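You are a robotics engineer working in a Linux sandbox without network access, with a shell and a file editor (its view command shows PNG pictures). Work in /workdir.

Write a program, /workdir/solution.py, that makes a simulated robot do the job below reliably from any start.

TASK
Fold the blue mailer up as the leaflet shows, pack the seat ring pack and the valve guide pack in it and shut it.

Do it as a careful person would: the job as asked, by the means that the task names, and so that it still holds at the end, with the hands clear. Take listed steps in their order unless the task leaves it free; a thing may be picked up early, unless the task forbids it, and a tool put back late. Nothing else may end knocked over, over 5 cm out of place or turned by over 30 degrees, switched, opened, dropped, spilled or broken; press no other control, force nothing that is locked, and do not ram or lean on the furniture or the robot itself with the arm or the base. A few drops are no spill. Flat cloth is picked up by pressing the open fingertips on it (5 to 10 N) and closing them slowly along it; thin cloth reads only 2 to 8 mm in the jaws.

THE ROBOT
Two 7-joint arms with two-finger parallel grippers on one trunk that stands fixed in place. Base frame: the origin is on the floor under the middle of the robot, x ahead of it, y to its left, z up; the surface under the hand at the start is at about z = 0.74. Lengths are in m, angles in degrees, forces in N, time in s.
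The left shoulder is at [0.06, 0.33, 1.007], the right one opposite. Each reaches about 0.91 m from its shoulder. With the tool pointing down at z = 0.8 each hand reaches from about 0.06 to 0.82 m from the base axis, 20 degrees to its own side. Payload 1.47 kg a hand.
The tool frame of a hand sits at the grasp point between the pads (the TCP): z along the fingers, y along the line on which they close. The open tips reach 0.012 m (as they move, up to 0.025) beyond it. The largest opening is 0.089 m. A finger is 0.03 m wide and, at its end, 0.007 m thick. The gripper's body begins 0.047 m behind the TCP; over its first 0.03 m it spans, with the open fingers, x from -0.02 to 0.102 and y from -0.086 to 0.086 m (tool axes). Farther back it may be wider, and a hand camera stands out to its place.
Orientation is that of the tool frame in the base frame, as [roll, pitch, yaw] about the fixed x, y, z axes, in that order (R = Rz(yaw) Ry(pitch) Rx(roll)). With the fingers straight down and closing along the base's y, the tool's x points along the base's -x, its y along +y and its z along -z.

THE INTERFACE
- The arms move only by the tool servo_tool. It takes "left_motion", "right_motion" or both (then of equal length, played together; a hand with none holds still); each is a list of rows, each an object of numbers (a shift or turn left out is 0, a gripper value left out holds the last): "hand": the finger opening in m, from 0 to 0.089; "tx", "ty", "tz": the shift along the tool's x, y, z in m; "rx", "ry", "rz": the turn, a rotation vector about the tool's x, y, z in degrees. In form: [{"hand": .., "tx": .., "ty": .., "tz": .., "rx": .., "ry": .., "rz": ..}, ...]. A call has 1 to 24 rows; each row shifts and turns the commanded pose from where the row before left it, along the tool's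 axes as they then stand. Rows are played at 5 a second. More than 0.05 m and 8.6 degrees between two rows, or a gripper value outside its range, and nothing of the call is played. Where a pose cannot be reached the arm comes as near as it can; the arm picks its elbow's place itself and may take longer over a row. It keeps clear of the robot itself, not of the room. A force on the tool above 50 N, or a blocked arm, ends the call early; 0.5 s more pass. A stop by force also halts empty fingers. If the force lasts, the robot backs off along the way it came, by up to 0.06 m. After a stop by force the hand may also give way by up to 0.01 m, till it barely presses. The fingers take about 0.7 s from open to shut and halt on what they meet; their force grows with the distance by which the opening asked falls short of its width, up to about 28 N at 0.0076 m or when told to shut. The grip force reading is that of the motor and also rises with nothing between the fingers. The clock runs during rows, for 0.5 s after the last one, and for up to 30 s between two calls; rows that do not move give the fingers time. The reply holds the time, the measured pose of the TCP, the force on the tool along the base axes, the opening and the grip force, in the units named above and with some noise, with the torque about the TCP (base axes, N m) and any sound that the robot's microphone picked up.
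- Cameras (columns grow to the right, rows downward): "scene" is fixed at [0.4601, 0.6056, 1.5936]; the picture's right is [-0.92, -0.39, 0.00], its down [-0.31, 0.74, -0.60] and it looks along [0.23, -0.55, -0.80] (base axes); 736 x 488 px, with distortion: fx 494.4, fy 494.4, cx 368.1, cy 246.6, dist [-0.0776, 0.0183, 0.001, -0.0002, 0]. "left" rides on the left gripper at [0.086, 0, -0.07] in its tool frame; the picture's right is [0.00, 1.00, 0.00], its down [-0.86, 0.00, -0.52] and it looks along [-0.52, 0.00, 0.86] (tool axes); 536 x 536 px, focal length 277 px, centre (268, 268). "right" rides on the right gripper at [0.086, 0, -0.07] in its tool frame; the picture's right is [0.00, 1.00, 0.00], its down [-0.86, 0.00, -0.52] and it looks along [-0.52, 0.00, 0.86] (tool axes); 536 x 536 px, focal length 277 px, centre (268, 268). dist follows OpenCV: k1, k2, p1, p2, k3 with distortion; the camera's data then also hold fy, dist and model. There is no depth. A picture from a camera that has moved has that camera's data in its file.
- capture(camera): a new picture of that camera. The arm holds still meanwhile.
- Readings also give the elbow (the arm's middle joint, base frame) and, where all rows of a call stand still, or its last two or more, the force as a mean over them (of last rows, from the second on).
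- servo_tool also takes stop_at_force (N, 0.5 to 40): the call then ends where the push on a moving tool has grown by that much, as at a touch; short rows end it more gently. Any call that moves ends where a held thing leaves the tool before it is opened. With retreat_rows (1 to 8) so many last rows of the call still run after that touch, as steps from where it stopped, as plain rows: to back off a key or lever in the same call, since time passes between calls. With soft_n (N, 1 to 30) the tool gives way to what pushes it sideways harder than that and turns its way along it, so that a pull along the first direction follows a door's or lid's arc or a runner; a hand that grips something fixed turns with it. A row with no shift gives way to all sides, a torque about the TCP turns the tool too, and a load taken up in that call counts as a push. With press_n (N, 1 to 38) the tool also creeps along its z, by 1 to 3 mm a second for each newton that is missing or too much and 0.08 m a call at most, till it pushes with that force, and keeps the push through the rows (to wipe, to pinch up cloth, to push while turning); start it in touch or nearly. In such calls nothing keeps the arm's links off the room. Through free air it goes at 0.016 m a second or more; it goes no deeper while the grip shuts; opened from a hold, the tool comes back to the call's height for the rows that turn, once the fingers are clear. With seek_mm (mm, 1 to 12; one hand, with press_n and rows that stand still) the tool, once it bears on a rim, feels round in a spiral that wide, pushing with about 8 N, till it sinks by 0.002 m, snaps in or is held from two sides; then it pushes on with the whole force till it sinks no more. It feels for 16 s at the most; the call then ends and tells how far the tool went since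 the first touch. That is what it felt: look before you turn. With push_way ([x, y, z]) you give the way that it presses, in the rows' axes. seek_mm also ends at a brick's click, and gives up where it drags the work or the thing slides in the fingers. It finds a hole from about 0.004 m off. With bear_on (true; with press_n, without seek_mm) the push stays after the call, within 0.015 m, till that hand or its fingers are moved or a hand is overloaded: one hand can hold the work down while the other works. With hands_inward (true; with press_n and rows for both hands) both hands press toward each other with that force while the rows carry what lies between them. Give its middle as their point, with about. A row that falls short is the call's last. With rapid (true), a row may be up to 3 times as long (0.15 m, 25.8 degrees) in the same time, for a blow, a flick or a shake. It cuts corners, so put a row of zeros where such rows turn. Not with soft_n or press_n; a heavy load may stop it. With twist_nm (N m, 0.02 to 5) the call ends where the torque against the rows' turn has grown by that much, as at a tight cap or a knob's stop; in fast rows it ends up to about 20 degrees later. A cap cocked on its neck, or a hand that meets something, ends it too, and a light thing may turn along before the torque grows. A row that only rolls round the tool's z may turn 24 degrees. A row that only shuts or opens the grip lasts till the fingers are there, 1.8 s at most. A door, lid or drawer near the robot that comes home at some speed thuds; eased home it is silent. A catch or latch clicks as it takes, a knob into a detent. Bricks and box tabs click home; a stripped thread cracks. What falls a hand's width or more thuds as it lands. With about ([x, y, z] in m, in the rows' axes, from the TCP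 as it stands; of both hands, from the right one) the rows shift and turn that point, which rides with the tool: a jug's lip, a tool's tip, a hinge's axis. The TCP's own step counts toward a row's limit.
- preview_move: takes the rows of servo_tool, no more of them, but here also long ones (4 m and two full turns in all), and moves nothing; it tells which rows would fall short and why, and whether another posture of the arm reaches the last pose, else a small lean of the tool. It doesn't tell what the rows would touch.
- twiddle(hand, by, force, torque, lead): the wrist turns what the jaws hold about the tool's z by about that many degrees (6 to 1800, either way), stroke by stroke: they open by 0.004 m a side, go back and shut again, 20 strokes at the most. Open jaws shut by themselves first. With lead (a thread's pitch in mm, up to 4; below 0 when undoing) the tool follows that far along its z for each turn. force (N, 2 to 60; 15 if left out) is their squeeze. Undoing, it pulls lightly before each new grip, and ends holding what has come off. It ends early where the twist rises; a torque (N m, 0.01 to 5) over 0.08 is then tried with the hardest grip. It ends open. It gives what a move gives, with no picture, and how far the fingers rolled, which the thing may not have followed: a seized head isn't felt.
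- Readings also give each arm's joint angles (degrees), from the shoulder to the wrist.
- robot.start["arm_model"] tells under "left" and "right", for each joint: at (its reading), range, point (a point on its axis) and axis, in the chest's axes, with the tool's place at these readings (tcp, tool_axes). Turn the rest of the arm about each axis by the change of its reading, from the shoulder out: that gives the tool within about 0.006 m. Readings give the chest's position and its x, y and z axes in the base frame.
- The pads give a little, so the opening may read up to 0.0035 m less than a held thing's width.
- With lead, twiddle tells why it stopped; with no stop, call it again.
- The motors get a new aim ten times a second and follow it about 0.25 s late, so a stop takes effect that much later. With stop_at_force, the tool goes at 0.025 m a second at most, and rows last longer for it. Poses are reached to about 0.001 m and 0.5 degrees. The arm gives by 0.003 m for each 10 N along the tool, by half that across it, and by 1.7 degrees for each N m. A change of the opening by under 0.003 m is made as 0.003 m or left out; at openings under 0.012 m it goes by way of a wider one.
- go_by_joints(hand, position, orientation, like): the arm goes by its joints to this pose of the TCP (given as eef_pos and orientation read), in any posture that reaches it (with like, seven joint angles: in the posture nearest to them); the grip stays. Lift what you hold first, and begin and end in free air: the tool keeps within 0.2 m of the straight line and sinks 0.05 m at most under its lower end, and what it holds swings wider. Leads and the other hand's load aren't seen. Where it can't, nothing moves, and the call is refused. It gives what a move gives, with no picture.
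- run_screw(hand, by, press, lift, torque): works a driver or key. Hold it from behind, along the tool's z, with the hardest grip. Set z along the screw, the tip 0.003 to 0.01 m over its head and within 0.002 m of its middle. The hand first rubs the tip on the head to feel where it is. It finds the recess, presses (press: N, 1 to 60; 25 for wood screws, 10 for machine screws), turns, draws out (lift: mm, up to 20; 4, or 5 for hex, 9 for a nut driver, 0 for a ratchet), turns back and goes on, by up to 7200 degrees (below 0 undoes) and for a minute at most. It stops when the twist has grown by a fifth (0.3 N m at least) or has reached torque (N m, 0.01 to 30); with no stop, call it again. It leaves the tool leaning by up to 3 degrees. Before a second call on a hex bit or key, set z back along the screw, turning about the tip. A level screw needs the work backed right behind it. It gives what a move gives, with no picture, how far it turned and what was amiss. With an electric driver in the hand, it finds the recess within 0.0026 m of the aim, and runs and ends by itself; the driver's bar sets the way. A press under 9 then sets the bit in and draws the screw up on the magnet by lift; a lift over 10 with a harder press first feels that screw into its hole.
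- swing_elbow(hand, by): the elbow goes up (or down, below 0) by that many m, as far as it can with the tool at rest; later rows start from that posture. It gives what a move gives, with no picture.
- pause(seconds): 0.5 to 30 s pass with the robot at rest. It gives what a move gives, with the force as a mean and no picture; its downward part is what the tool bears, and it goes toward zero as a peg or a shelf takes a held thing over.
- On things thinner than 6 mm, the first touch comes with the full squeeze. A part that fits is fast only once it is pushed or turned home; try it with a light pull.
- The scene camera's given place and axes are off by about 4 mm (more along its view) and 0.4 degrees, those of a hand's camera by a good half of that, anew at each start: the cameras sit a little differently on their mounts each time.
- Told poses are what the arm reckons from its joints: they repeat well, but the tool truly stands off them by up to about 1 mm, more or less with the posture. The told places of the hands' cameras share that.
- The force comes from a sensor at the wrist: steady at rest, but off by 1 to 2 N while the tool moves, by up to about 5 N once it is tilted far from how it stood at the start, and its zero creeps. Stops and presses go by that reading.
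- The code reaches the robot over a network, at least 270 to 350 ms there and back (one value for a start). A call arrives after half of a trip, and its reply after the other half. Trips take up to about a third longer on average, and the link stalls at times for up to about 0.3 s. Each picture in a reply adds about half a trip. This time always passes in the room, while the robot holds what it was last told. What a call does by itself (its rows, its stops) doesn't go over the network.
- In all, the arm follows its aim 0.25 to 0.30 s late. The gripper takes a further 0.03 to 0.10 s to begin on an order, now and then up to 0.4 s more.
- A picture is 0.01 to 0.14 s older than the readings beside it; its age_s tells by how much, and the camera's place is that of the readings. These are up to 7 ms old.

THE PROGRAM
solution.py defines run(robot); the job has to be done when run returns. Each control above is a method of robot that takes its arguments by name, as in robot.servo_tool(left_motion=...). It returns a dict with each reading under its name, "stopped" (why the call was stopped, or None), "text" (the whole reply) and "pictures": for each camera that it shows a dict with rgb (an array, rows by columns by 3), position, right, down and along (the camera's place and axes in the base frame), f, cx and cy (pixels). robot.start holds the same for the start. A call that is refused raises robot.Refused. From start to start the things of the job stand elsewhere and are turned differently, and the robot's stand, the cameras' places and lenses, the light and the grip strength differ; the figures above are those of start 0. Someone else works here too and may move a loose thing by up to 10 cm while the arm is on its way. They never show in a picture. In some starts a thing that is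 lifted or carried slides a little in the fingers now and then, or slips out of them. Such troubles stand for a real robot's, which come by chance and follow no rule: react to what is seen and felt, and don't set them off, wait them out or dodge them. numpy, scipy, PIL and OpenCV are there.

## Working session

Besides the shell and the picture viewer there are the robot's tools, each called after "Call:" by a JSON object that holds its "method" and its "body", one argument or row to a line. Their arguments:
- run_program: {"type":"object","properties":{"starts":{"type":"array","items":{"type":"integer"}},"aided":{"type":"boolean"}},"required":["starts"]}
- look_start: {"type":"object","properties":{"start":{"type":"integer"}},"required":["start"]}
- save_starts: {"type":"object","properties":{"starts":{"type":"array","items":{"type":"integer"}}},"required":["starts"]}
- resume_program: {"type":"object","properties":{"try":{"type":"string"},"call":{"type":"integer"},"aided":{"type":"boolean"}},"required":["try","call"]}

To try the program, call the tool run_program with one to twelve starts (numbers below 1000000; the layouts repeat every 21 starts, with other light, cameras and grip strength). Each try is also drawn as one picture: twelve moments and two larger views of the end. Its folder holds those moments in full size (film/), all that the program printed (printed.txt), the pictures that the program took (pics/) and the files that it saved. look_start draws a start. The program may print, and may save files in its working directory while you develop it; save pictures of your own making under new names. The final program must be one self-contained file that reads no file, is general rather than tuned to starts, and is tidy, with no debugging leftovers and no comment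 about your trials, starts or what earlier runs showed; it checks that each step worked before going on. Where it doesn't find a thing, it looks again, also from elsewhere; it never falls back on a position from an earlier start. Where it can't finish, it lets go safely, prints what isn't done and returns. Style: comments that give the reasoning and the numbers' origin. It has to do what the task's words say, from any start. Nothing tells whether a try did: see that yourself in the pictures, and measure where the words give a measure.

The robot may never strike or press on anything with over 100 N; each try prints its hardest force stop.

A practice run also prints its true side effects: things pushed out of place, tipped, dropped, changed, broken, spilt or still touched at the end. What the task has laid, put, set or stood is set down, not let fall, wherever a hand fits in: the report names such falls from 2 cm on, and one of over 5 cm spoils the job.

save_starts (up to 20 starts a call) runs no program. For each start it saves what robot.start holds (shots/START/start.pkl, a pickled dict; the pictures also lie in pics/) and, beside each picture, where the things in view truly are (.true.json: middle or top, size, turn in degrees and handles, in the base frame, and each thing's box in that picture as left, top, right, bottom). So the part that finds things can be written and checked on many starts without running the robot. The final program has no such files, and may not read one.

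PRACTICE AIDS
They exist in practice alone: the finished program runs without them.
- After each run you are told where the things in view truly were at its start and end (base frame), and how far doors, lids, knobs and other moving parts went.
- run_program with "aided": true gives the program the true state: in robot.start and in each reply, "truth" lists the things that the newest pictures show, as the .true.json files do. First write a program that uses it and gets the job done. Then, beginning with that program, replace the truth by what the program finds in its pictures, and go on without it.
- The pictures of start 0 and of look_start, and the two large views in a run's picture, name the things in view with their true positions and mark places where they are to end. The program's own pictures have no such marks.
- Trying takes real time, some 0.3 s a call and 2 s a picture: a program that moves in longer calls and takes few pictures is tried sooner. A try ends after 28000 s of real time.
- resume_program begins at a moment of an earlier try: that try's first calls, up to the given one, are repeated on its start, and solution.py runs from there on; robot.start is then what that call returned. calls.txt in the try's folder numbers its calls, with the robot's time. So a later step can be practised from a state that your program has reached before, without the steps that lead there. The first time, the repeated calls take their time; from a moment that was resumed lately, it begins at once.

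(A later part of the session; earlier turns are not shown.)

```bash
cd /workdir; sed -n 1,520p solution.py
```

```text
"""Fold a roll-end mailer from its flat blank, put two packs in it and shut it.

Folded card springs back to about 0.6 of the angle it was taken to, so every wall that has
to stand by itself is overbent first. One hand holds the work while the other folds, and
before each step the hand cameras measure where the mailer is and how its creases stand.

Units are mm, degrees and N. Heights count from the table top. In the mailer's own frame
u runs from the middle of its base toward the lid and v to the left. Hand poses are written
for the left hand and mirrored for the right one.
"""
import re
from typing import NamedTuple

import cv2
import numpy as np
from scipy.ndimage import map_coordinates
from scipy.spatial.transform import Rotation

TABLE = np.array([0.0, 0.0, 0.74])      # the table top in the base frame (m), from the task
HANDS = ('left', 'right')
OTHER = {'left': 'right', 'right': 'left'}
SIGN = {'left': 1, 'right': -1}
MIRROR = np.diag([1.0, -1.0, 1.0])


class Failed(Exception):
    """A step did not work; the text says why."""


class Stopped(Failed):
    """A move ended before its last pose."""


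# ------------------------------------------------------------------------------ poses

def vec(*numbers):
    return np.array(numbers, float)


def sin(degrees):
    return np.sin(np.radians(degrees))


def cos(degrees):
    return np.cos(np.radians(degrees))


def wrap(degrees, period=360):
    return (degrees + period / 2) % period - period / 2


def turn(axis, degrees):
    """Rotation matrix about a unit axis."""
    x, y, z = axis
    cross = np.array([[0, -z, y], [z, 0, -x], [-y, x, 0]])
    return np.eye(3) + sin(degrees) * cross + (1 - cos(degrees)) * cross @ cross


X, Y, Z = np.eye(3)


def lean(out=0, near=0, spin=0):
    """Axes of a left hand that points down, its wrist tilted outward and toward the robot.

    With spin 0 its camera is on the robot's side, with 180 ahead and with 270 outside.
    """
    return turn(X, -out) @ turn(Y, -near) @ turn(Z, spin) @ np.diag([-1.0, 1.0, -1.0])


def tip_length(opening):
    """How far the fingertips stand beyond the TCP: they swing on links 55 long."""
    return np.sqrt(55 ** 2 - (opening / 2 - 9) ** 2) - 30.1


class Pose(NamedTuple):
    """A hand: the point midway between its fingertips, its tool axes and its opening."""
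    tip: np.ndarray
    axes: np.ndarray
    opening: float = 0.0

    @property
    def tcp(self):
        return self.tip - self.axes[:, 2] * tip_length(self.opening)

    def shifted(self, by):
        return self._replace(tip=self.tip + by)

    def up(self, by):
        return self.shifted(Z * by)

    def back(self, by):
        return self.shifted(-self.axes[:, 2] * by)

    def opened(self, opening):
        """The same TCP with another opening."""
        return Pose.at_tcp(self.tcp, self.axes, opening)

    def turned(self, axis, degrees, about):
        bend = turn(axis, degrees)
        return Pose(bend @ (self.tip - about) + about, bend @ self.axes, self.opening)

    def mirrored_for(self, hand):
        flip = MIRROR if hand == 'right' else np.eye(3)
        return Pose(flip @ self.tip, flip @ self.axes @ flip, self.opening)

    @staticmethod
    def at_tcp(tcp, axes, opening):
        return Pose(tcp + axes[:, 2] * tip_length(opening), axes, opening)


class Place(NamedTuple):
    """Where a thing lies on the table."""
    x: float
    y: float
    yaw: float

    @property
    def origin(self):
        return vec(self.x, self.y, 0)

    def world(self, points):
        return np.asarray(points, float) @ turn(Z, self.yaw).T + self.origin

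    def local(self, points):
        return (np.asarray(points, float) - self.origin) @ turn(Z, self.yaw)

    def pose(self, hand, pose):
        """The world pose of either hand, from a left hand's pose in this frame."""
        pose = pose.mirrored_for(hand)
        return Pose(self.world(pose.tip), turn(Z, self.yaw) @ pose.axes, pose.opening)

    def local_pose(self, hand, pose):
        return Pose(self.local(pose.tip), turn(Z, -self.yaw) @ pose.axes, pose.opening).mirrored_for(hand)


WORLD = Place(0, 0, 0)


# ------------------------------------------------------------------------------ the blank

CARD = 3.0      # thickness; the face that lies on the table ends up outside


class Panel(NamedTuple):
    parent: str
    way: tuple      # from the crease into the panel, in (u, v)
    crease: float   # the crease's distance from the middle of the base
    outline: list


def rectangle(u0, u1, v0, v1):
    return [(u0, v0), (u1, v0), (u1, v1), (u0, v1)]


def both_halves(half):
    return half + [(u, -v) for u, v in half[::-1]]


def side_panels(hand):
    s = SIGN[hand]
    ear = [(55, 80), (108.3, 80), (107, 103.5), (92.6, 128.3), (59, 128.3), (55, 122)]
    wing = [(113, 72), (206.3, 72), (189, 121), (157, 121), (140.3, 111), (123, 95), (115.6, 82.5)]
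    left = {
        'front ear': ('front', 80, [(-u, v) for u, v in ear]),
        'back ear': ('back', 80, ear),
        'outer': ('base', 83.5, rectangle(-53.6, 53.6, 83.5, 141.5)),
        'top': (f'{hand} outer', 141.5, rectangle(-49.7, 49.7, 141.5, 148)),
        'inner': (f'{hand} top', 148, [(-49.7, 148), (49.7, 148), (46.8, 205), (-46.8, 205)]),
        'wing': ('lid', 72, wing),
    }
    return {f'{hand} {name}': Panel(parent, (0, s), crease, [(u, s * v) for u, v in outline])
            for name, (parent, crease, outline) in left.items()}


# The flat blank, measured in close pictures of it. Parents come before their children.
PANELS = {
    'base': Panel('', (0, 0), 0, rectangle(-52.5, 52.5, -83.5, 83.5)),
    'front': Panel('base', (-1, 0), 52.5,
                   both_halves([(-99.6, 2.4), (-102, 7.6), (-110, 11.7), (-110, 80), (-52.5, 80)])),
    'back': Panel('base', (1, 0), 52.5, rectangle(52.5, 110.7, -80, 80)),
    'lid': Panel('back', (1, 0), 110.7, rectangle(110.7, 212.3, -72, 72)),
    'tuck': Panel('lid', (1, 0), 212.3,
                  both_halves([(212.3, 67.3), (245, 67.3), (254, 64), (261, 57.7), (264.2, 48.3)])),
    **side_panels('left'),
    **side_panels('right'),
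}


def fold(angles):
    """For each panel, the rotation and shift that take its flat (u, v, z) to its folded place."""
    frames = {'base': (np.eye(3), np.zeros(3))}
    for name, panel in list(PANELS.items())[1:]:
        way = vec(*panel.way, 0)
        hinge = way * panel.crease + Z * CARD / 2
        bend = turn((way[1], -way[0], 0), angles.get(name, 0))
        axes, shift = frames[panel.parent]
        frames[name] = axes @ bend, axes @ (hinge - bend @ hinge) + shift
    return frames


def on_panel(name, angles, u, v, z=0.0):
    """A point of the flat blank after folding, and the outward normal of its panel."""
    axes, shift = fold(angles)[name]
    return axes @ vec(u, v, z) + shift, -axes[:, 2]


# ------------------------------------------------------------------------------ seeing

def hand_boxes(opening):
    """The hand as boxes (low and high corner) in its tool frame, from the TCP."""
    inner, tip = opening / 2, tip_length(opening)
    boxes = [((-37, -55, -150), (37, 55, -47)),         # body
             ((-15, -70, -47), (15, 70, -32)),          # outer links
             ((-62, -35, -120), (-37, 35, -80)),        # motor
             ((-43, -43, -290), (43, 43, -150))]        # wrist
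    for side in (1, -1):
        for start, end, thick in ((0, 38, 11), (38, 56, 23), (56, 80, 45)):     # finger, link
            y = sorted((side * inner, side * (inner + thick)))
            boxes.append(((-15, y[0], tip - end), (15, y[1], tip - start)))
    return np.array(boxes, float)


def sample(image, pixels):
    """Interpolated values of an image at (column, row) positions; 0 outside of it."""
    rows, columns = pixels[..., 1], pixels[..., 0]
    return map_coordinates(image, [rows, columns], order=1, prefilter=False)


class View:
    """One picture of a hand camera."""

    def __init__(self, hand, picture, hands, mount):
        self.hand = hand
        self.mount = mount      # correction of the told camera: shift (mm), turn (degrees)
        self.told = (np.array(picture['position']) - TABLE) * 1000
        self.axes = np.array([picture[key] for key in ('right', 'down', 'along')], float)
        self.focal = picture['f']
        self.centre = vec(picture['cx'], picture['cy']) - 0.5
        self.rgb = picture['rgb'].astype(np.float32)
        red, green, blue = np.moveaxis(cv2.GaussianBlur(self.rgb, (0, 0), 0.6), -1, 0)
        self.blueness = blue - red
        # (B - R) / (B + R) is above 0.35 on the card and below 0.15 on the robot and the room.
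        self.blue = ((self.blueness > 0.22 * (blue + red) + 3) & (blue > green)).astype(np.float32)
        self.free = self.unblocked(hands)

    def camera(self, mount=None):
        mount = self.mount if mount is None else mount
        bend = Rotation.from_rotvec(mount[3:], degrees=True).as_matrix()
        return self.told + mount[:3] @ self.axes, bend @ self.axes

    def project(self, points, mount=None):
        position, axes = self.camera(mount)
        seen = (points - position) @ axes.T
        return self.focal * seen[..., :2] / np.maximum(seen[..., 2:], 1) + self.centre

    def rays(self, pixels):
        position, axes = self.camera()
        flat = (pixels - self.centre) / self.focal
        return position, np.concatenate([flat, np.ones_like(flat[..., :1])], -1) @ axes

    def on_level(self, pixels, height):
        """Where these pixels' rays meet a level plane; far away if they do not point down."""
        position, rays = self.rays(pixels)
        return position + rays * (height - position[2]) / np.minimum(rays[..., 2:], -1e-3)

    def unblocked(self, hands):
        """1 where neither hand is in the picture and its border is not near."""
        rows, columns = self.blue.shape
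        position, rays = self.rays(np.stack(np.meshgrid(np.arange(1.5, columns, 4),
                                                        np.arange(1.5, rows, 4)), -1))
        free = np.ones(rays.shape[:2], np.uint8)
        for pose in hands:
            start, way = (position - pose.tcp) @ pose.axes, rays @ pose.axes + 1e-9
            for box in hand_boxes(pose.opening):
                low, high = (box[0] - start) / way, (box[1] - start) / way
                enter, leave = np.minimum(low, high).max(-1), np.maximum(low, high).min(-1)
                free[(leave > enter) & (leave > 0)] = 0
        free = cv2.erode(free, np.ones((3, 3)), borderType=cv2.BORDER_CONSTANT, borderValue=0)
        return cv2.resize(free, (columns, rows), interpolation=cv2.INTER_NEAREST).astype(np.float32)


def label_blank():
    """A map of the flat blank at 2 cells per mm that holds each panel's number, else -1."""
    labels = np.full((1200, 1200), -1, np.int32)
    for number, panel in enumerate(PANELS.values()):
        corners = np.round((np.array(panel.outline) + 300) * 2 * 8).astype(np.int32)
        cv2.fillPoly(labels, [corners], number, shift=3)
    return labels


LABELS = label_blank()


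def panel_at(flat):
    cells = np.clip(np.round((flat[..., :2] + 300) * 2), 0, 1199).astype(int)
    return LABELS[cells[..., 1], cells[..., 0]]


# Which panels share a crease; the last column stands for no panel.
JOINED = np.array([[name in (other, PANELS[other].parent) or panel.parent == other for other in PANELS] + [False]
                   for name, panel in PANELS.items()])


def rim_points():
    """Points round every panel: its number, (u, v, z), the outward normal, the panel beyond a crease."""
    found = []
    for number, panel in enumerate(PANELS.values()):
        corners = np.array(panel.outline, float)
        for a, b in zip(corners, np.roll(corners, -1, 0)):
            count = max(1, round(np.linalg.norm(b - a) / 5))
            normal = vec(b[1] - a[1], a[0] - b[0]) / np.linalg.norm(b - a)
            if panel_at((a + b) / 2 + normal * 1.2) == number:
                normal = -normal
            for point in a + (b - a) * ((np.arange(count) + 0.5) / count)[:, None]:
                beyond = panel_at(point + normal * 0.8)
                if JOINED[number, beyond]:      # only the outside of a crease can be on the contour
                    found.append((number, (*point, 0), (*normal, 0), beyond))
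                else:
                    found += [(number, (*point, z), (*normal, 0), -1) for z in (0, CARD)]
    return [np.array(column) for column in zip(*found)]


RIM_PANEL, RIM_POINT, RIM_NORMAL, RIM_BEYOND = rim_points()
RIM_CUT = RIM_BEYOND < 0


class Shape:
    """The mailer at one place and with one set of crease angles, in the world."""

    def __init__(self, place, angles):
        frames = fold(angles).values()
        self.axes = turn(Z, place.yaw) @ np.array([axes for axes, _ in frames])
        self.shifts = place.world([shift for _, shift in frames])

    def turned(self, flat, which):
        return np.einsum('nij,nj->ni', self.axes[RIM_PANEL[which]], flat)

    def rim(self, which):
        return self.turned(RIM_POINT[which], which) + self.shifts[RIM_PANEL[which]]

    def cast(self, start, rays):
        """The multiple of each ray at which it meets the card, and whether that is blue, not a cut."""
        nearest, blue = np.full(len(rays), np.inf), np.zeros(len(rays), bool)
        for number, (axes, shift) in enumerate(zip(self.axes, self.shifts)):
            origin, way = (start - shift) @ axes, rays @ axes + 1e-9
            reaches = np.sort((vec(0, CARD)[:, None] - origin[2]) / way[:, 2], axis=0)
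            entered, left = panel_at(origin + way * reaches[..., None])
            reach = np.where(entered == number, *reaches)
            hit = ((entered == number) | (left == number)) & (reach > 0) & (reach < nearest)
            nearest[hit], blue[hit] = reach[hit], JOINED[number, entered[hit]]
        return nearest, blue

    def contour(self, view):
        """The rim points where this view should see blue end: numbers, pixels, outward normals.

        That is the outline against the room, and every cut edge that shows its brown flutes.
        """
        camera, _ = view.camera()
        which = np.arange(len(RIM_PANEL))
        points = self.rim(which)
        sight = (camera - points) / np.linalg.norm(camera - points, axis=1)[:, None]
        own, beyond = ((sight * self.axes[panels, :, 2]).sum(1) for panels in (RIM_PANEL, RIM_BEYOND))
        # A cut counts on the face toward the camera. A panel seen edge-on hides its crease behind its cut.
        usable = np.where(RIM_CUT, (own > 0) == (RIM_POINT[:, 2] > 0), np.minimum(abs(own), abs(beyond)) > 0.12)
        which = which[usable & (sample(view.free, view.project(points)) > 0.9)]
        points = points[which]
        pixels = view.project(points)
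        outward = self.turned(RIM_NORMAL[which], which)
        sheet = self.axes[RIM_PANEL[which], :, 2]
        along = view.project(points + np.cross(sheet, outward)) - pixels
        normals = along[:, ::-1] * (1, -1) / (np.linalg.norm(along, axis=1)[:, None] + 1e-9)

        def across(step):
            return ((view.project(points + step) - pixels) * normals).sum(1)

        normals *= np.sign(across(outward))[:, None]
        flutes = across(sheet * (CARD - 2 * RIM_POINT[which, 2:]))
        in_sight = self.cast(camera, points - camera)[0] > 1 - 2 / np.linalg.norm(points - camera, axis=1)
        blue_inside = np.all([self.cast(*view.rays(pixels - gap * normals))[1] for gap in (1, 3)], axis=0)
        clear, wide = (np.isinf(self.cast(*view.rays(pixels + gap * normals))[0]) for gap in (0.8, 3))
        keep = in_sight & blue_inside & np.where(RIM_CUT[which], wide | (flutes > 2), clear & wide)
        return which[keep], pixels[keep], normals[keep]


def edge_offsets(view, pixels, normals, reach):
    """How far along each normal the blue really ends, within reach (px); NaN where it does not."""
    steps = np.arange(-reach - 1.5, reach + 1.6, 0.5)
    line = pixels[:, None] + normals[:, None] * steps[:, None]
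    blueness, blue = sample(view.blueness, line), sample(view.blue, line)
    ends = (blue[:, :-6] - blue[:, 6:] > 0.5) & (sample(view.free, line)[:, 6:] > 0.9)
    drop = blueness[:, 2:-4] - blueness[:, 4:-2]
    best = np.argmax(drop * ends / (1 + (steps[3:-3] / reach) ** 2), axis=1)
    rows = np.arange(len(pixels))
    window = np.clip(best[:, None] + np.arange(-2, 3), 0, drop.shape[1] - 1)
    weights = np.maximum(drop[rows[:, None], window], 1e-6) ** 2
    offsets = (steps[3:-3][window] * weights).sum(1) / weights.sum(1)
    return np.where(ends[rows, best], offsets, np.nan)


def agreement(views, place, angles, reach=3):
    """How many contour points the pictures confirm within reach (px), and how many there are."""
    shape = Shape(place, angles)
    offsets = np.concatenate([edge_offsets(view, *shape.contour(view)[1:], reach) for view in views])
    return (np.abs(offsets) < reach).sum(), len(offsets)


def search_place(views, place, angles, span, swing, step):
    """The best place on a grid round this one: blue just inside the contour and none outside."""
    shape = Shape(place, angles)
    shifts = np.stack(np.meshgrid(*[np.arange(-span, span + 1, step)] * 2, [0]), -1).reshape(-1, 3)
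    yaws = place.yaw + np.arange(-swing, swing + 0.1, step / 2.5)   # a degree moves the rim 2.5 mm
    scores = np.zeros((len(yaws), len(shifts)))
    for view in views:
        which = shape.contour(view)[0]
        which = which[::len(which) // 70 + 1]
        rim, outward = shape.rim(which), shape.turned(RIM_NORMAL[which], which) * step
        soft = cv2.blur(view.blue, (7, 7))
        for row, yaw in enumerate(yaws):
            inside, outside = (view.project(place._replace(yaw=yaw).world(place.local(points)) + shifts[:, None])
                               for points in (rim - outward, rim + outward))
            free = sample(view.free, inside) * sample(view.free, outside)
            scores[row] += (free * (sample(soft, inside) - sample(soft, outside) - 0.2)).sum(1)
    row, column = np.unravel_index(scores.argmax(), scores.shape)
    return Place(place.x + shifts[column, 0], place.y + shifts[column, 1], wrap(yaws[row]))


def refine(views, place, angles, loose=(), calibrate=False):
    """Fit the place, the loose creases and, if asked, the camera mounts to the blue's edges."""
    mounts = {view.hand: view.mount for view in views} if calibrate else {}
    start = np.concatenate([place, [angles.get(name, 0) for name in loose], *mounts.values()])
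    # Doubt before looking; the mounts' is that which the task gives for the hand cameras.
    doubt = np.array([8, 8, 5] + [6] * len(loose) + [2.5, 2.5, 2.5, 0.25, 0.25, 0.25] * len(mounts))

    def unpack(values):
        rest = values[3 + len(loose):].reshape(-1, 6)
        return Place(*values[:3]), {**angles, **dict(zip(loose, values[3:]))}, dict(zip(mounts, rest))

    def misses(values, matches):
        where, creases, tried = unpack(values)
        shape = Shape(where, creases)
        return np.concatenate([((view.project(shape.rim(which), tried.get(view.hand)) - edge) * normals).sum(1)
                               for view, which, edge, normals in matches])

    values = start.copy()
    for reach in (12, 9, 6, 4, 3, 2):
        where, creases, tried = unpack(values)
        for hand, mount in tried.items():
            mounts[hand][:] = mount
        matches = []
        for view in views:
            which, pixels, normals = Shape(where, creases).contour(view)
            offsets = edge_offsets(view, pixels, normals, reach)
            found = np.isfinite(offsets)
            matches.append((view, which[found], (pixels + normals * offsets[:, None])[found], normals[found]))
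        miss = misses(values, matches)
        slopes = np.array([misses(values + nudge, matches) - miss for nudge in np.eye(len(values)) * 0.01]).T / 0.01
        step = np.zeros(len(values))
        for _ in range(4):      # reweighted, so that false edges count little
            weights = 1 / (1 + ((miss + slopes @ step) / (reach / 3)) ** 2)
            step = -np.linalg.solve(slopes.T * weights @ slopes + np.diag(doubt ** -2.0),
                                    slopes.T * weights @ miss + (values - start) / doubt ** 2)
        values = values + step
    return unpack(values)[:2]


def scan_crease(views, place, angles, name):
    """The angle of one crease that the pictures confirm best; in doubt, the one nearest to the given."""
    # A lid is shut at 90. A side wall cannot be taken past that, so it rests under 60 until it is locked.
    tried = np.arange(-6, 91 if name == 'lid' else 60 if name.endswith('outer') else 115, 4.0)
    confirmed, expected = np.transpose([agreement(views, place, {**angles, name: angle}, 4) for angle in tried])
    return tried[np.argmax(confirmed - 0.6 * expected - np.abs(tried - angles[name]) / 10)]


def tints(view):
    """log(R / G) and log(B / G) less those of the bare table, which cancels the colour cast."""
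    red, green, blue = np.moveaxis(cv2.GaussianBlur(view.rgb, (0, 0), 0.7) + 4, -1, 0)
    tint = np.log([red / green, blue / green])
    rows, columns = np.nonzero((view.free > view.blue) & (red > blue))
    x, y, _ = view.on_level(np.stack([columns, rows], -1), 0).T
    table = (abs(x - 590) < 130) & (abs(y) < 480)     # on the table wherever the robot stands
    if table.sum() < 500:
        raise Failed('the camera does not see the table')
    return tint - np.median(tint[:, rows[table], columns[table]], axis=1)[:, None, None]


def foreign(view, tint):
    """From -1 on wood to 1 on what is greyer, more orange or pinker; 0 where a hand is in the way.

    The grain varies the tint by 0.04, and shadows make the wood up to 0.1 redder and less blue.
    Glare turns orange pink.
    """
    beyond = np.max([tint[1] - tint[0] - 0.12, tint[0] - 0.17, tint[0] + tint[1] - 0.06], axis=0)
    return np.clip(beyond / 0.05, -1, 1) * view.free


def find_edge(views):
    """The table's near edge, as a frame on it whose x points into the table."""
    depths, yaws = np.arange(220, 520, 1.0), np.arange(-20, 20, 0.25)
    along = np.outer(np.arange(-350, 351, 10), Y)
    scores = np.zeros((len(yaws), len(depths)))
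    for view in views:
        other = foreign(view, tints(view)) * (1 - view.blue)
        for row, yaw in enumerate(yaws):
            lines = Place(0, 0, yaw).world(along) + np.outer(depths, X)[:, None]
            before, behind = (sample(other, view.project(lines + X * gap)) for gap in (-2, 2))
            scores[row] += (np.maximum(before, 0) * np.maximum(-behind, 0)).sum(1)
    if scores.max() < 20:       # 200 mm of it
        raise Failed("the table's edge was not found")
    rows, columns = np.nonzero(scores > 0.9 * scores.max())
    return Place(depths[columns].mean(), 0, yaws[rows].mean())


class Pack(NamedTuple):
    name: str
    size: tuple     # length, width and height, measured in close pictures
    green: bool     # else it is orange

    def corners(self):
        return np.array([(x, y, z) for x in (-0.5, 0.5) for y in (-0.5, 0.5) for z in (0, 1)]) * self.size
```

```bash
cd /workdir; sed -n 520,1010p solution.py
```

```text
PACKS = (Pack('seat ring pack', (80, 42, 16), True), Pack('valve guide pack', (56, 50, 17), False))


def coloured(view, tint, green):
    """Where the picture shows a pack's green or orange, in full or washed out by glare."""
    brightness = view.rgb.max(-1)
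    if green:
        full, washed = (tint[0] < -0.5) & (tint[1] < 0.2), (tint[0] < -0.25) & (tint[0] + tint[1] < -0.15)
    else:
        full, washed = tint[0] > 0.17, (tint[0] > -0.06) & (tint[0] + tint[1] > 0.08)
    return (full & (brightness > 30) | washed & (brightness > 90)) & (view.free > view.blue)


def patches(view, pack, edge):
    """The middles of the largest patches of the pack's colour that lie on the table within reach."""
    mask = coloured(view, tints(view), pack.green).astype(np.uint8)
    mask = cv2.morphologyEx(cv2.morphologyEx(mask, cv2.MORPH_CLOSE, np.ones((5, 5))), cv2.MORPH_OPEN, np.ones((5, 5)))
    _, _, stats, middles = cv2.connectedComponentsWithStats(mask)
    areas = stats[1:, cv2.CC_STAT_AREA]
    points = [view.on_level(middles[1 + blob], pack.size[2]) for blob in np.argsort(-areas) if areas[blob] > 60]
    return [point for point in points if 0 < edge.local(point)[0] < 430 and abs(point[1]) < 560][:4]


def contents(view, place):
    """Points on the tops of the packs in the tray, in the mailer's frame: all that is not blue there."""
    mask = cv2.morphologyEx((view.free > view.blue).astype(np.uint8), cv2.MORPH_OPEN, np.ones((7, 7)))
    points = place.local(view.on_level(np.argwhere(mask)[:, ::-1], CARD + 16))
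    return points[(abs(points[:, 0]) < 52) & (abs(points[:, 1]) < 76)]


def outline_pack(view, pack, edge):
    """Where the pack lies flat, from the outline that covers most of what is neither wood nor card."""
    tint = tints(view)
    own = coloured(view, tint, pack.green)
    evidence = np.where((view.blue > 0) | coloured(view, tint, not pack.green), -view.free, foreign(view, tint))

    def outline(values):
        pixels = view.project(Place(*values).world(pack.corners()))
        hull = cv2.convexHull(np.round(pixels * 8).astype(np.int32))
        return cv2.fillConvexPoly(np.zeros(evidence.shape, np.uint8), hull, 1, shift=3) > 0

    def climb(values):
        score = evidence[outline(values)].sum()
        for step in (8, 4, 2, 1, 0.5):
            while True:
                tried = values + np.vstack([np.eye(3), -np.eye(3)]) * (step, step, 1.5 * step)
                scores = [evidence[outline(each)].sum() for each in tried]
                if max(scores) <= score:
                    break
                score, values = max(scores), tried[np.argmax(scores)]
        return score, Place(*values)

    for x, y, _ in patches(view, pack, edge):
        _, place = max(climb(vec(x, y, yaw)) for yaw in range(0, 180, 45))
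        inside = outline(place)
        rim = (cv2.dilate(inside.astype(np.uint8), np.ones((11, 11))) > 0) & ~inside
        whole = sample(view.free, view.project(place.world(pack.corners()))).min() > 0.9
        if whole and evidence[inside].mean() > 0.4 and evidence[rim].mean() < -0.2 and own[inside].mean() > 0.1:
            return place
    return None


# ------------------------------------------------------------------------------ moving

def turn_between(axes, other):
    """The rotation vector (degrees, in the first set of axes) that leads to the second set."""
    return Rotation.from_matrix(axes.T @ other).as_rotvec(degrees=True)


class Arm:
    """One arm's joints, to pick a posture from which it can follow a whole path."""

    LEVER = 300     # mm of miss that count as much as a radian

    def __init__(self, model, chest):
        origin = (np.array(chest) - TABLE) * 1000
        self.zero = np.array(model['at'])
        self.low, self.high = np.transpose(model['range'])
        self.axes = np.array(model['axis']) / np.linalg.norm(model['axis'], axis=1)[:, None]
        self.points = np.array(model['point']) * 1000 + origin
        self.tcp = np.array(model['tcp']) * 1000 + origin
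        self.tool = Rotation.from_matrix(np.transpose(model['tool_axes'])).as_matrix()

    def miss(self, joints, pose):
        """How far these joints leave the tool from the pose, and its motion per radian of each."""
        bend, shift, axes, points = np.eye(3), np.zeros(3), [], []
        for axis, point, angle in zip(self.axes, self.points, joints - self.zero):
            axes.append(bend @ axis)
            points.append(bend @ point + shift)
            own = turn(axis, angle)
            bend, shift = bend @ own, shift + bend @ (point - own @ point)
        tcp, tool = bend @ self.tcp + shift, bend @ self.tool
        twist = tool @ np.radians(turn_between(tool, pose.axes))
        return (np.concatenate([pose.tcp - tcp, self.LEVER * twist]),
                np.vstack([np.cross(axes, tcp - points).T, self.LEVER * np.transpose(axes)]))

    def solve(self, pose, joints, upright=False):
        """Joints near the given ones for the pose, and the miss (mm).

        With `upright` the third joint stays as it is; at 0 it keeps the elbow on top.
        """
        for _ in range(60):
            miss, slopes = self.miss(joints, pose)
            if np.linalg.norm(miss) < 0.1:
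                break
            if upright:
                slopes[:, 2] = 0
            step = np.degrees(slopes.T @ np.linalg.solve(slopes @ slopes.T + 100 * np.eye(6), miss))
            joints = np.clip(joints + step / max(1, np.abs(step).max() / 17), self.low, self.high)
        return joints, np.linalg.norm(miss)

    def margin(self, joints, path):
        """How far (degrees) the joints stay from their limits on the path; less where it is missed."""
        margin = 25
        for pose in path:
            joints, miss = self.solve(pose, joints)
            margin = min(margin, np.minimum(joints - self.low, self.high - joints).min() - 10 * miss)
        return margin

    def posture(self, path):
        """Joints for the path's first pose that leave room on all of it, with the elbow near the top."""
        choices = []
        for swing in (0, -20, 20):
            for roll in (-135, -45, 45, 135):
                joints, miss = self.solve(path[0], vec(20, 20, swing, 90, 0, 70, roll), upright=True)
                if miss < 1 and joints[5] > 0:      # a wrist bent backward has little room
                    choices.append((self.margin(joints, path) - 0.3 * abs(swing), joints.tolist()))
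        if not choices:
            raise Failed('the place is out of reach')
        return max(choices)[1]


class Robot:
    """The controls, in world poses."""

    def __init__(self, api):
        self.api, self.reply = api, api.start
        self.arms = {hand: Arm(api.start['arm_model'][hand], api.start['chest position']) for hand in HANDS}
        self.mounts = {hand: np.zeros(6) for hand in HANDS}
        self.aim = {hand: self.measured(hand) for hand in HANDS}
        self.clicks = 0

    def measured(self, hand):
        axes = Rotation.from_euler('xyz', self.reply[f'{hand}_orientation'], degrees=True).as_matrix()
        return Pose.at_tcp((np.array(self.reply[f'{hand}_eef_pos']) - TABLE) * 1000, axes, self.width(hand))

    def width(self, hand):
        return self.reply[f'{hand}_width'] * 1000

    def force(self, hand):
        return np.array(self.reply[f'{hand}_ft_force'])

    def call(self, control, **arguments):
        try:
            reply = getattr(self.api, control)(**arguments)
        except self.api.Refused as refusal:
            raise Failed(f'the robot refused a call ({refusal})') from None
        self.reply = {**self.reply, **reply}        # a picture comes without the readings
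        self.clicks += sum(line.count('click') for line in reply['text'].splitlines() if line.startswith('heard'))
        return reply

    def wait(self, seconds):
        self.call('pause', seconds=seconds)

    def view(self, hand):
        picture = self.call('capture', camera=hand)['pictures'][hand]
        return View(hand, picture, [self.measured(each) for each in HANDS], self.mounts[hand])

    def hop(self, hand, path):
        """Go by the joints to the path's first pose, in a posture that suits the rest of it."""
        pose = path[0]
        self.call('go_by_joints', hand=hand, position=(pose.tcp / 1000 + TABLE).tolist(),
                  orientation=Rotation.from_matrix(pose.axes).as_euler('xyz', degrees=True).tolist(),
                  like=self.arms[hand].posture(path))
        self.aim[hand] = pose.opened(self.aim[hand].opening)
        self.take_bearing(hand)

    def move(self, ways, step=30, still=0, holding=False, **feel):
        """Take each hand through its poses, both in step, by `step` mm or 8 degrees a row at most.

        `still` rows at the end give the fingers and the card time; `feel` goes to servo_tool.
        Card that gives way between the fingers ends a call like a lost load. Unless a hand is
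        `holding` something, the rest of the rows are played then.
        """
        legs = max(len(way) for way in ways.values())
        rows = {hand: [self.aim[hand]] for hand in ways}
        for leg in range(legs):
            ends = {hand: (rows[hand][-1], way[min(leg, len(way) - 1)]) for hand, way in ways.items()}
            count = int(max(max(np.linalg.norm(b.tcp - a.tcp) / step,
                                np.linalg.norm(turn_between(a.axes, b.axes)) / 8)
                            for a, b in ends.values()) - 1e-6) + 1
            for hand, (a, b) in ends.items():
                rows[hand] += [self.between(a, b, part) for part in np.arange(1, count + 1) / count]
        rows = {hand: poses[1:] + poses[-1:] * still for hand, poses in rows.items()}
        done = 0
        while done < len(next(iter(rows.values()))):
            played, trouble = self.play({hand: poses[done:done + 24] for hand, poses in rows.items()}, feel)
            if trouble and (holding or 'left the tool' not in trouble):
                raise Stopped(trouble)
            done += played

    @staticmethod
    def between(a, b, part):
        bend = Rotation.from_rotvec(turn_between(a.axes, b.axes) * part, degrees=True).as_matrix()
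        opening = a.opening + (b.opening - a.opening) * part
        # The fingers reach openings under 12 only by way of a wider one, so they shut instead.
        return Pose.at_tcp(a.tcp + (b.tcp - a.tcp) * part, a.axes @ bend, opening if opening >= 12 else 0)

    def play(self, rows, feel):
        """One call of servo_tool: how many of its rows were played, and what ended it early."""
        motions = {f'{hand}_motion': [] for hand in rows}
        for hand, poses in rows.items():
            for a, b in zip([self.aim[hand]] + poses, poses):
                numbers = [*(b.tcp - a.tcp) @ a.axes / 1000, *turn_between(a.axes, b.axes)]
                row = dict(zip(('tx', 'ty', 'tz', 'rx', 'ry', 'rz'), map(float, numbers)))
                if abs(b.opening - a.opening) > 1e-6:
                    row['hand'] = float(min(b.opening / 1000, 0.089))
                motions[f'{hand}_motion'].append(row)
        reply = self.call('servo_tool', **motions, **feel)
        trouble = reply['stopped'] or ('a pose is out of reach' if 'out of reach' in reply['text'] else None)
        stop = re.search(r'stopped in row (\d+)', reply['text'])
        played = min(len(poses), max(1, int(stop[1]))) if stop else len(poses)
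        self.aim.update({hand: poses[played - 1] for hand, poses in rows.items()})
        if trouble:
            for hand in HANDS:
                self.take_bearing(hand)
        return played, trouble

    def take_bearing(self, hand):
        """Go on from the measured pose, as the robot does after a stop and after letting go."""
        now, asked = self.measured(hand), self.aim[hand].opening
        self.aim[hand] = now if abs(now.opening - asked) > 4 else now.opened(asked)


# ------------------------------------------------------------------------------ hand poses
# The leans keep the gripper's body and camera off the table, the standing panels and the other
# hand. They follow from the blank's sizes above and the gripper's in the task.

FRONT_CREASE = vec(-52.5, 0, CARD / 2)
BACK_CREASE = vec(52.5, 0, CARD / 2)
SIDE_CREASE = vec(0, 83.5, 0)


def touch(panel, angles, u, v, axes, length=0, opening=0, fingers=(-1, 1)):
    """The pose in which the last `length` of these fingers lies on a panel's outside at (u, v)."""
    point, normal = on_panel(panel, angles, u, v)
    across = [side * (opening / 2 + depth) for side in fingers for depth in (0, 7)]
    middle = Y * np.mean(across)
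    corners = np.array([(x, y, z) for x in (-15, 15) for y in across for z in (0, -length)]) - middle
    return Pose(point - axes @ middle - normal * (corners @ axes.T @ normal).min(), axes, opening)


def lifting_base(angle, radius=150):
    """The lower finger under the front panel while the base tilts up about the back crease."""
    axes = lean(0, 45, 90)
    point = BACK_CREASE + turn(Y, angle) @ vec(-radius, 45, -CARD / 2)
    return Pose(point - axes[:, 1] * 17, axes, 30)


def pushing_front(angle):
    return touch('front', {'front': angle}, -96, 32, lean(0, 45, 270), 16 if angle < 45 else 0, 30, (-1,))


def pushing_back(angle, out=40, near=-12):
    """Shut fingers behind the lid's wing; once they press from above, they move onto the wall itself."""
    u, v, less = (np.interp(angle, [112, 128, 142], values) for values in ([168, 128, 94], [103, 53, 45], [0, 8, 15]))
    return touch('lid', {'back': angle}, u, v, lean(out - less, near, 180), 25)


def gripping_front(angle, opening=0):
    tip, _ = on_panel('front', {'front': angle}, -82.5, 35, CARD / 2)
    return Pose(tip, turn(Y, angle - 90) @ lean(30, 0, 270), opening)


def pushing_ear(wall, wall_angle, angle):
    if wall == 'front':
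        axes = lean(np.interp(angle, [0, 45, 120], [35, 40, 52]), np.interp(angle, [0, 45, 120], [20, 15, 0]), 180)
    else:
        axes = lean(np.interp(angle, [0, 60], [53, 45]), np.interp(angle, [0, 45, 90, 140], [0, 15, 15, 10]), 180)
    ear = f'left {wall} ear'
    return touch(ear, {wall: wall_angle, ear: angle}, 71 * PANELS[wall].way[0],
                 np.interp(angle, [0, 40, 110, 155], [114, 111, 108, 112]), axes, np.interp(angle, [0, 40], [14, 0]))


def raising_side(angle):
    """Shut fingers under the end of the side flap, which rises in one piece."""
    axes = lean(np.interp(angle, [10, 50], [46, 55]), np.interp(angle, [30, 80], [0, 28]), 180)
    return touch('left inner', {'left outer': angle}, np.interp(angle, [30, 80], [0, 4]), 190, axes,
                 np.interp(angle, [10, 45], [18, 0]))


def rolling_side(angle):
    """The inner finger rolls the flap over the ears while the outer one backs the wall.

    The wall top's crease takes about 0.8 of the bend until it is square.
    """
    out = np.interp(angle, [0, 60, 90, 115, 135, 150], [55, 55, 45, 32, 15, 0])
    axes, top = lean(out, 28, 180), min(90, 0.8 * angle)
    point, normal = on_panel('left inner', {'left outer': 90, 'left top': top, 'left inner': angle - top},
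                             4, 148 + np.interp(angle, [0, 60, 90, 115, 180], [40, 22, 14, 14, 40]))
    outward = -axes[:, 1]
    point = point + normal * (max(0, 7 * outward @ normal) + 15 * abs(axes[:, 0] @ normal))
    opening = np.interp(angle, [30, 55], [45, (85.5 - point[1] + 15 * abs(axes[1, 0])) / cos(out)])
    return Pose(point + outward * opening / 2, axes, opening)


def backing_side(angle):
    """For a flap that is curled already: the outer finger raises the wall, the inner one passes over it."""
    roll = rolling_side(60)
    inward = roll.axes[:, 1]
    point = SIDE_CREASE + turn(X, angle - 90) @ (roll.tip - inward * roll.opening / 2 - SIDE_CREASE)
    return Pose(point + inward * 44, roll.axes, 88)


def astride_side(opening, height):
    """The outer finger on the outside of the side wall, the inner one in the tray."""
    return Pose(vec(4, 85.5 - opening / 2, height), lean(0, 28, 180), opening)


def pinning_side(height):
    """The fingers astride the top of the side wall, where the lid and its wing pass by."""
    axes = lean(42, 0, 180)
    return Pose(vec(5, 81.5, height) - axes[:, 1] * 8, axes, 16)


def gripping_tuck(lid, angle, opening=0):
    """A grip on the tuck flap from the side, so that a roll of the wrist bends its crease."""
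    angles = {'back': 89, 'lid': lid, 'tuck': angle}
    tip, _ = on_panel('tuck', angles, 241.5, 42, CARD / 2)
    return Pose(tip, turn(Y, 1 - lid - angle) @ lean(65, 0, 270), opening)


def pushing_wing(angle):
    axes = lean(np.interp(angle, [0, 60], [65, 58]), np.interp(angle, [0, 45, 120], [0, 10, 5]), 180)
    return touch('left wing', {'back': 89, 'left wing': angle}, 175,
                 np.interp(angle, [40, 110, 155], [104, 102, 104]), axes, np.interp(angle, [0, 40], [14, 0]))


def astride_lid(lid, near, inset, opening=None, tuck=0):
    """One fingertip on the lid, `inset` from its front crease, and the other before the tuck flap.

    With no opening given, that finger touches the flap as it stands at the angle `tuck`.
    """
    axes, angles = lean(0, near, 270), {'back': 89, 'lid': lid, 'tuck': tuck}
    point, _ = on_panel('lid', angles, PANELS['tuck'].crease - inset, 12)
    forward = -axes[:, 1]
    if opening is None:
        flap, normal = on_panel('tuck', angles, 230, 12)
        opening = (flap - point) @ normal / (forward @ normal)
    return Pose(point + forward * opening / 2, axes, opening)


# ------------------------------------------------------------------------------ the job

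CLEAR = 265                 # fingertip height that passes over the upright lid, 213 high
TRIES = 3
LARGE = {'front', 'back', 'lid', 'tuck'}    # panels that show well enough to be measured at each look
# Where a left hand waits: every lean is a short swing from here, and its camera sees the mailer.
ASIDE = Pose(vec(460, 240, CLEAR), lean(20, 0, 250))
LOOKOUTS = vec((560, 280, 250), (680, 200, 250), (480, 150, 270), (600, 420, 250))


def steps(first, last, size):
    return np.linspace(first, last, int(np.ceil(abs(last - first) / size)) + 1)


class Job:
    """What is known of the mailer, and the steps that fold, fill and shut it."""

    def __init__(self, api):
        self.robot = Robot(api)
        self.place = Place(540, 0, 0)       # the search begins in the middle of the hands' reach
        self.angles = {}            # of the creases that no longer lie flat
        self.locked = set()         # creases that a side wall's tabs hold
        self.edge = None            # the table's near edge
        self.room = None            # y of the nearest pack on the right and on the left
        self.holder = None          # the hand that has the front wall
        self.free_side = None       # the sign of v in the tray's half that the first pack has left free

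    # -------------------------------------------------------------------------- means

    def go(self, ways, frame=None, **options):
        """Move hands to a pose or through a list of them, given in the mailer's frame."""
        frame = frame or self.place
        self.robot.move({hand: [frame.pose(hand, pose) for pose in ([way] if isinstance(way, Pose) else way)]
                         for hand, way in ways.items()}, **options)

    def at(self, hand, frame=None):
        return (frame or self.place).local_pose(hand, self.robot.aim[hand])

    def overhead(self, hand, pose):
        """The pose at the clear height above this one, drawn toward the shoulder if it is far out."""
        wrist = pose.back(250).tip - self.robot.arms[hand].points[0]
        reach = np.hypot(*wrist[:2])
        return pose.up(CLEAR - pose.tip[2]).shifted(-wrist * (1, 1, 0) * max(0, 1 - 570 / reach))

    def retire(self, *hands):
        """Straight up, then out to the side."""
        now = {hand: self.at(hand, WORLD) for hand in hands}
        rises = {hand: [self.overhead(hand, self.robot.aim[hand])] for hand in hands if now[hand].tip[2] < CLEAR - 20}
        try:
            if rises:
                self.robot.move(rises, step=49)
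        except Stopped:     # a joint's limit near the top does no harm
            if min(self.at(hand).tip[2] for hand in rises) < CLEAR - 30:
                raise
        for hand in hands:
            if np.linalg.norm(now[hand].tip - ASIDE.tip) > 20:
                self.robot.hop(hand, [WORLD.pose(hand, ASIDE)])

    def approach(self, paths, frame=None):
        """Bring hands down to the first poses of their paths, in postures that suit all of them."""
        self.retire(*paths)
        for hand, path in paths.items():
            path = [(frame or self.place).pose(hand, pose) for pose in path]
            self.robot.hop(hand, [self.overhead(hand, path[0]), *path])
        self.go({hand: path[0] for hand, path in paths.items()}, frame, step=49)
        for hand in paths:
            self.robot.take_bearing(hand)

    def release(self, hand, opening, back):
        """Open the fingers and draw them off along their length."""
        self.go({hand: self.at(hand).opened(opening)}, still=1)
        self.robot.take_bearing(hand)
        self.go({hand: self.at(hand).back(back)})
        if hand == self.holder:
            self.holder = None

    def fit(self, views, moved=None, calibrate=False, guess=None):
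        """Take over the fit to these pictures if they confirm it.

        `moved` names creases that may stand anyhow, each with its likeliest angle.
        """
        moved, guess = moved or {}, guess or self.place
        loose = sorted({*moved, *self.angles.keys() & LARGE} - self.locked)
        place, angles = guess, {**self.angles, **moved}
        for span in (0, 32):
            if span:
                place = search_place(views, guess, angles, span, 12, 4)
            for name, likeliest in moved.items():
                place, angles = refine(views, place, angles, loose)
                angles[name] = scan_crease(views, place, {**angles, name: likeliest}, name)
            place, angles = refine(views, place, angles, loose, calibrate)
            confirmed, expected = agreement(views, place, angles)
            if confirmed > max(30, 0.7 * expected):
                self.place, self.angles = place, angles
                return
        raise Failed('the mailer is not seen where it should be')

    def views(self):
        return [self.robot.view(hand) for hand in HANDS]

    def look(self, moved=None):
        """Measure the mailer anew from where the hands are."""
        self.fit(self.views(), moved)

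    def views_from(self, lookout):
        self.approach(dict.fromkeys(HANDS, [Pose(lookout, lean(0, 0, 180), 88)]), WORLD)
        return self.views()

    def seek(self, find, views):
        """What `find` makes of these pictures or, where it fails, of those from one lookout after another."""
        for lookout in LOOKOUTS:
            try:
                return find(views)
            except Failed:
                views = self.views_from(lookout)
        return find(views)

    def find_blank(self, views):
        """Search all that the hands reach, in every direction."""
        rough = search_place(views, self.place, {}, 210, 180, 14)
        self.fit(views, guess=search_place(views, rough, {}, 14, 6, 7))
        self.fit(views, calibrate=True)

    def find_again(self, views):
        """Search for a mailer that may have been moved by 100 and whose creases may have sprung back."""
        # Ears and wings that have been seen to stand show too little from afar to be measured anew.
        unsure = {name for name, angle in self.angles.items() if name in LARGE or angle < 78} - self.locked
        self.fit(views, {name: self.angles[name] for name in PANELS if name in unsure},
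                 guess=search_place(views, self.place, self.angles, 128, 40, 8))

    def find_pack(self, pack, views):
        def find(views):
            for view in views:
                spot = outline_pack(view, pack, self.edge)
                if spot:
                    return spot
            raise Failed(f'the {pack.name} was not found')
```

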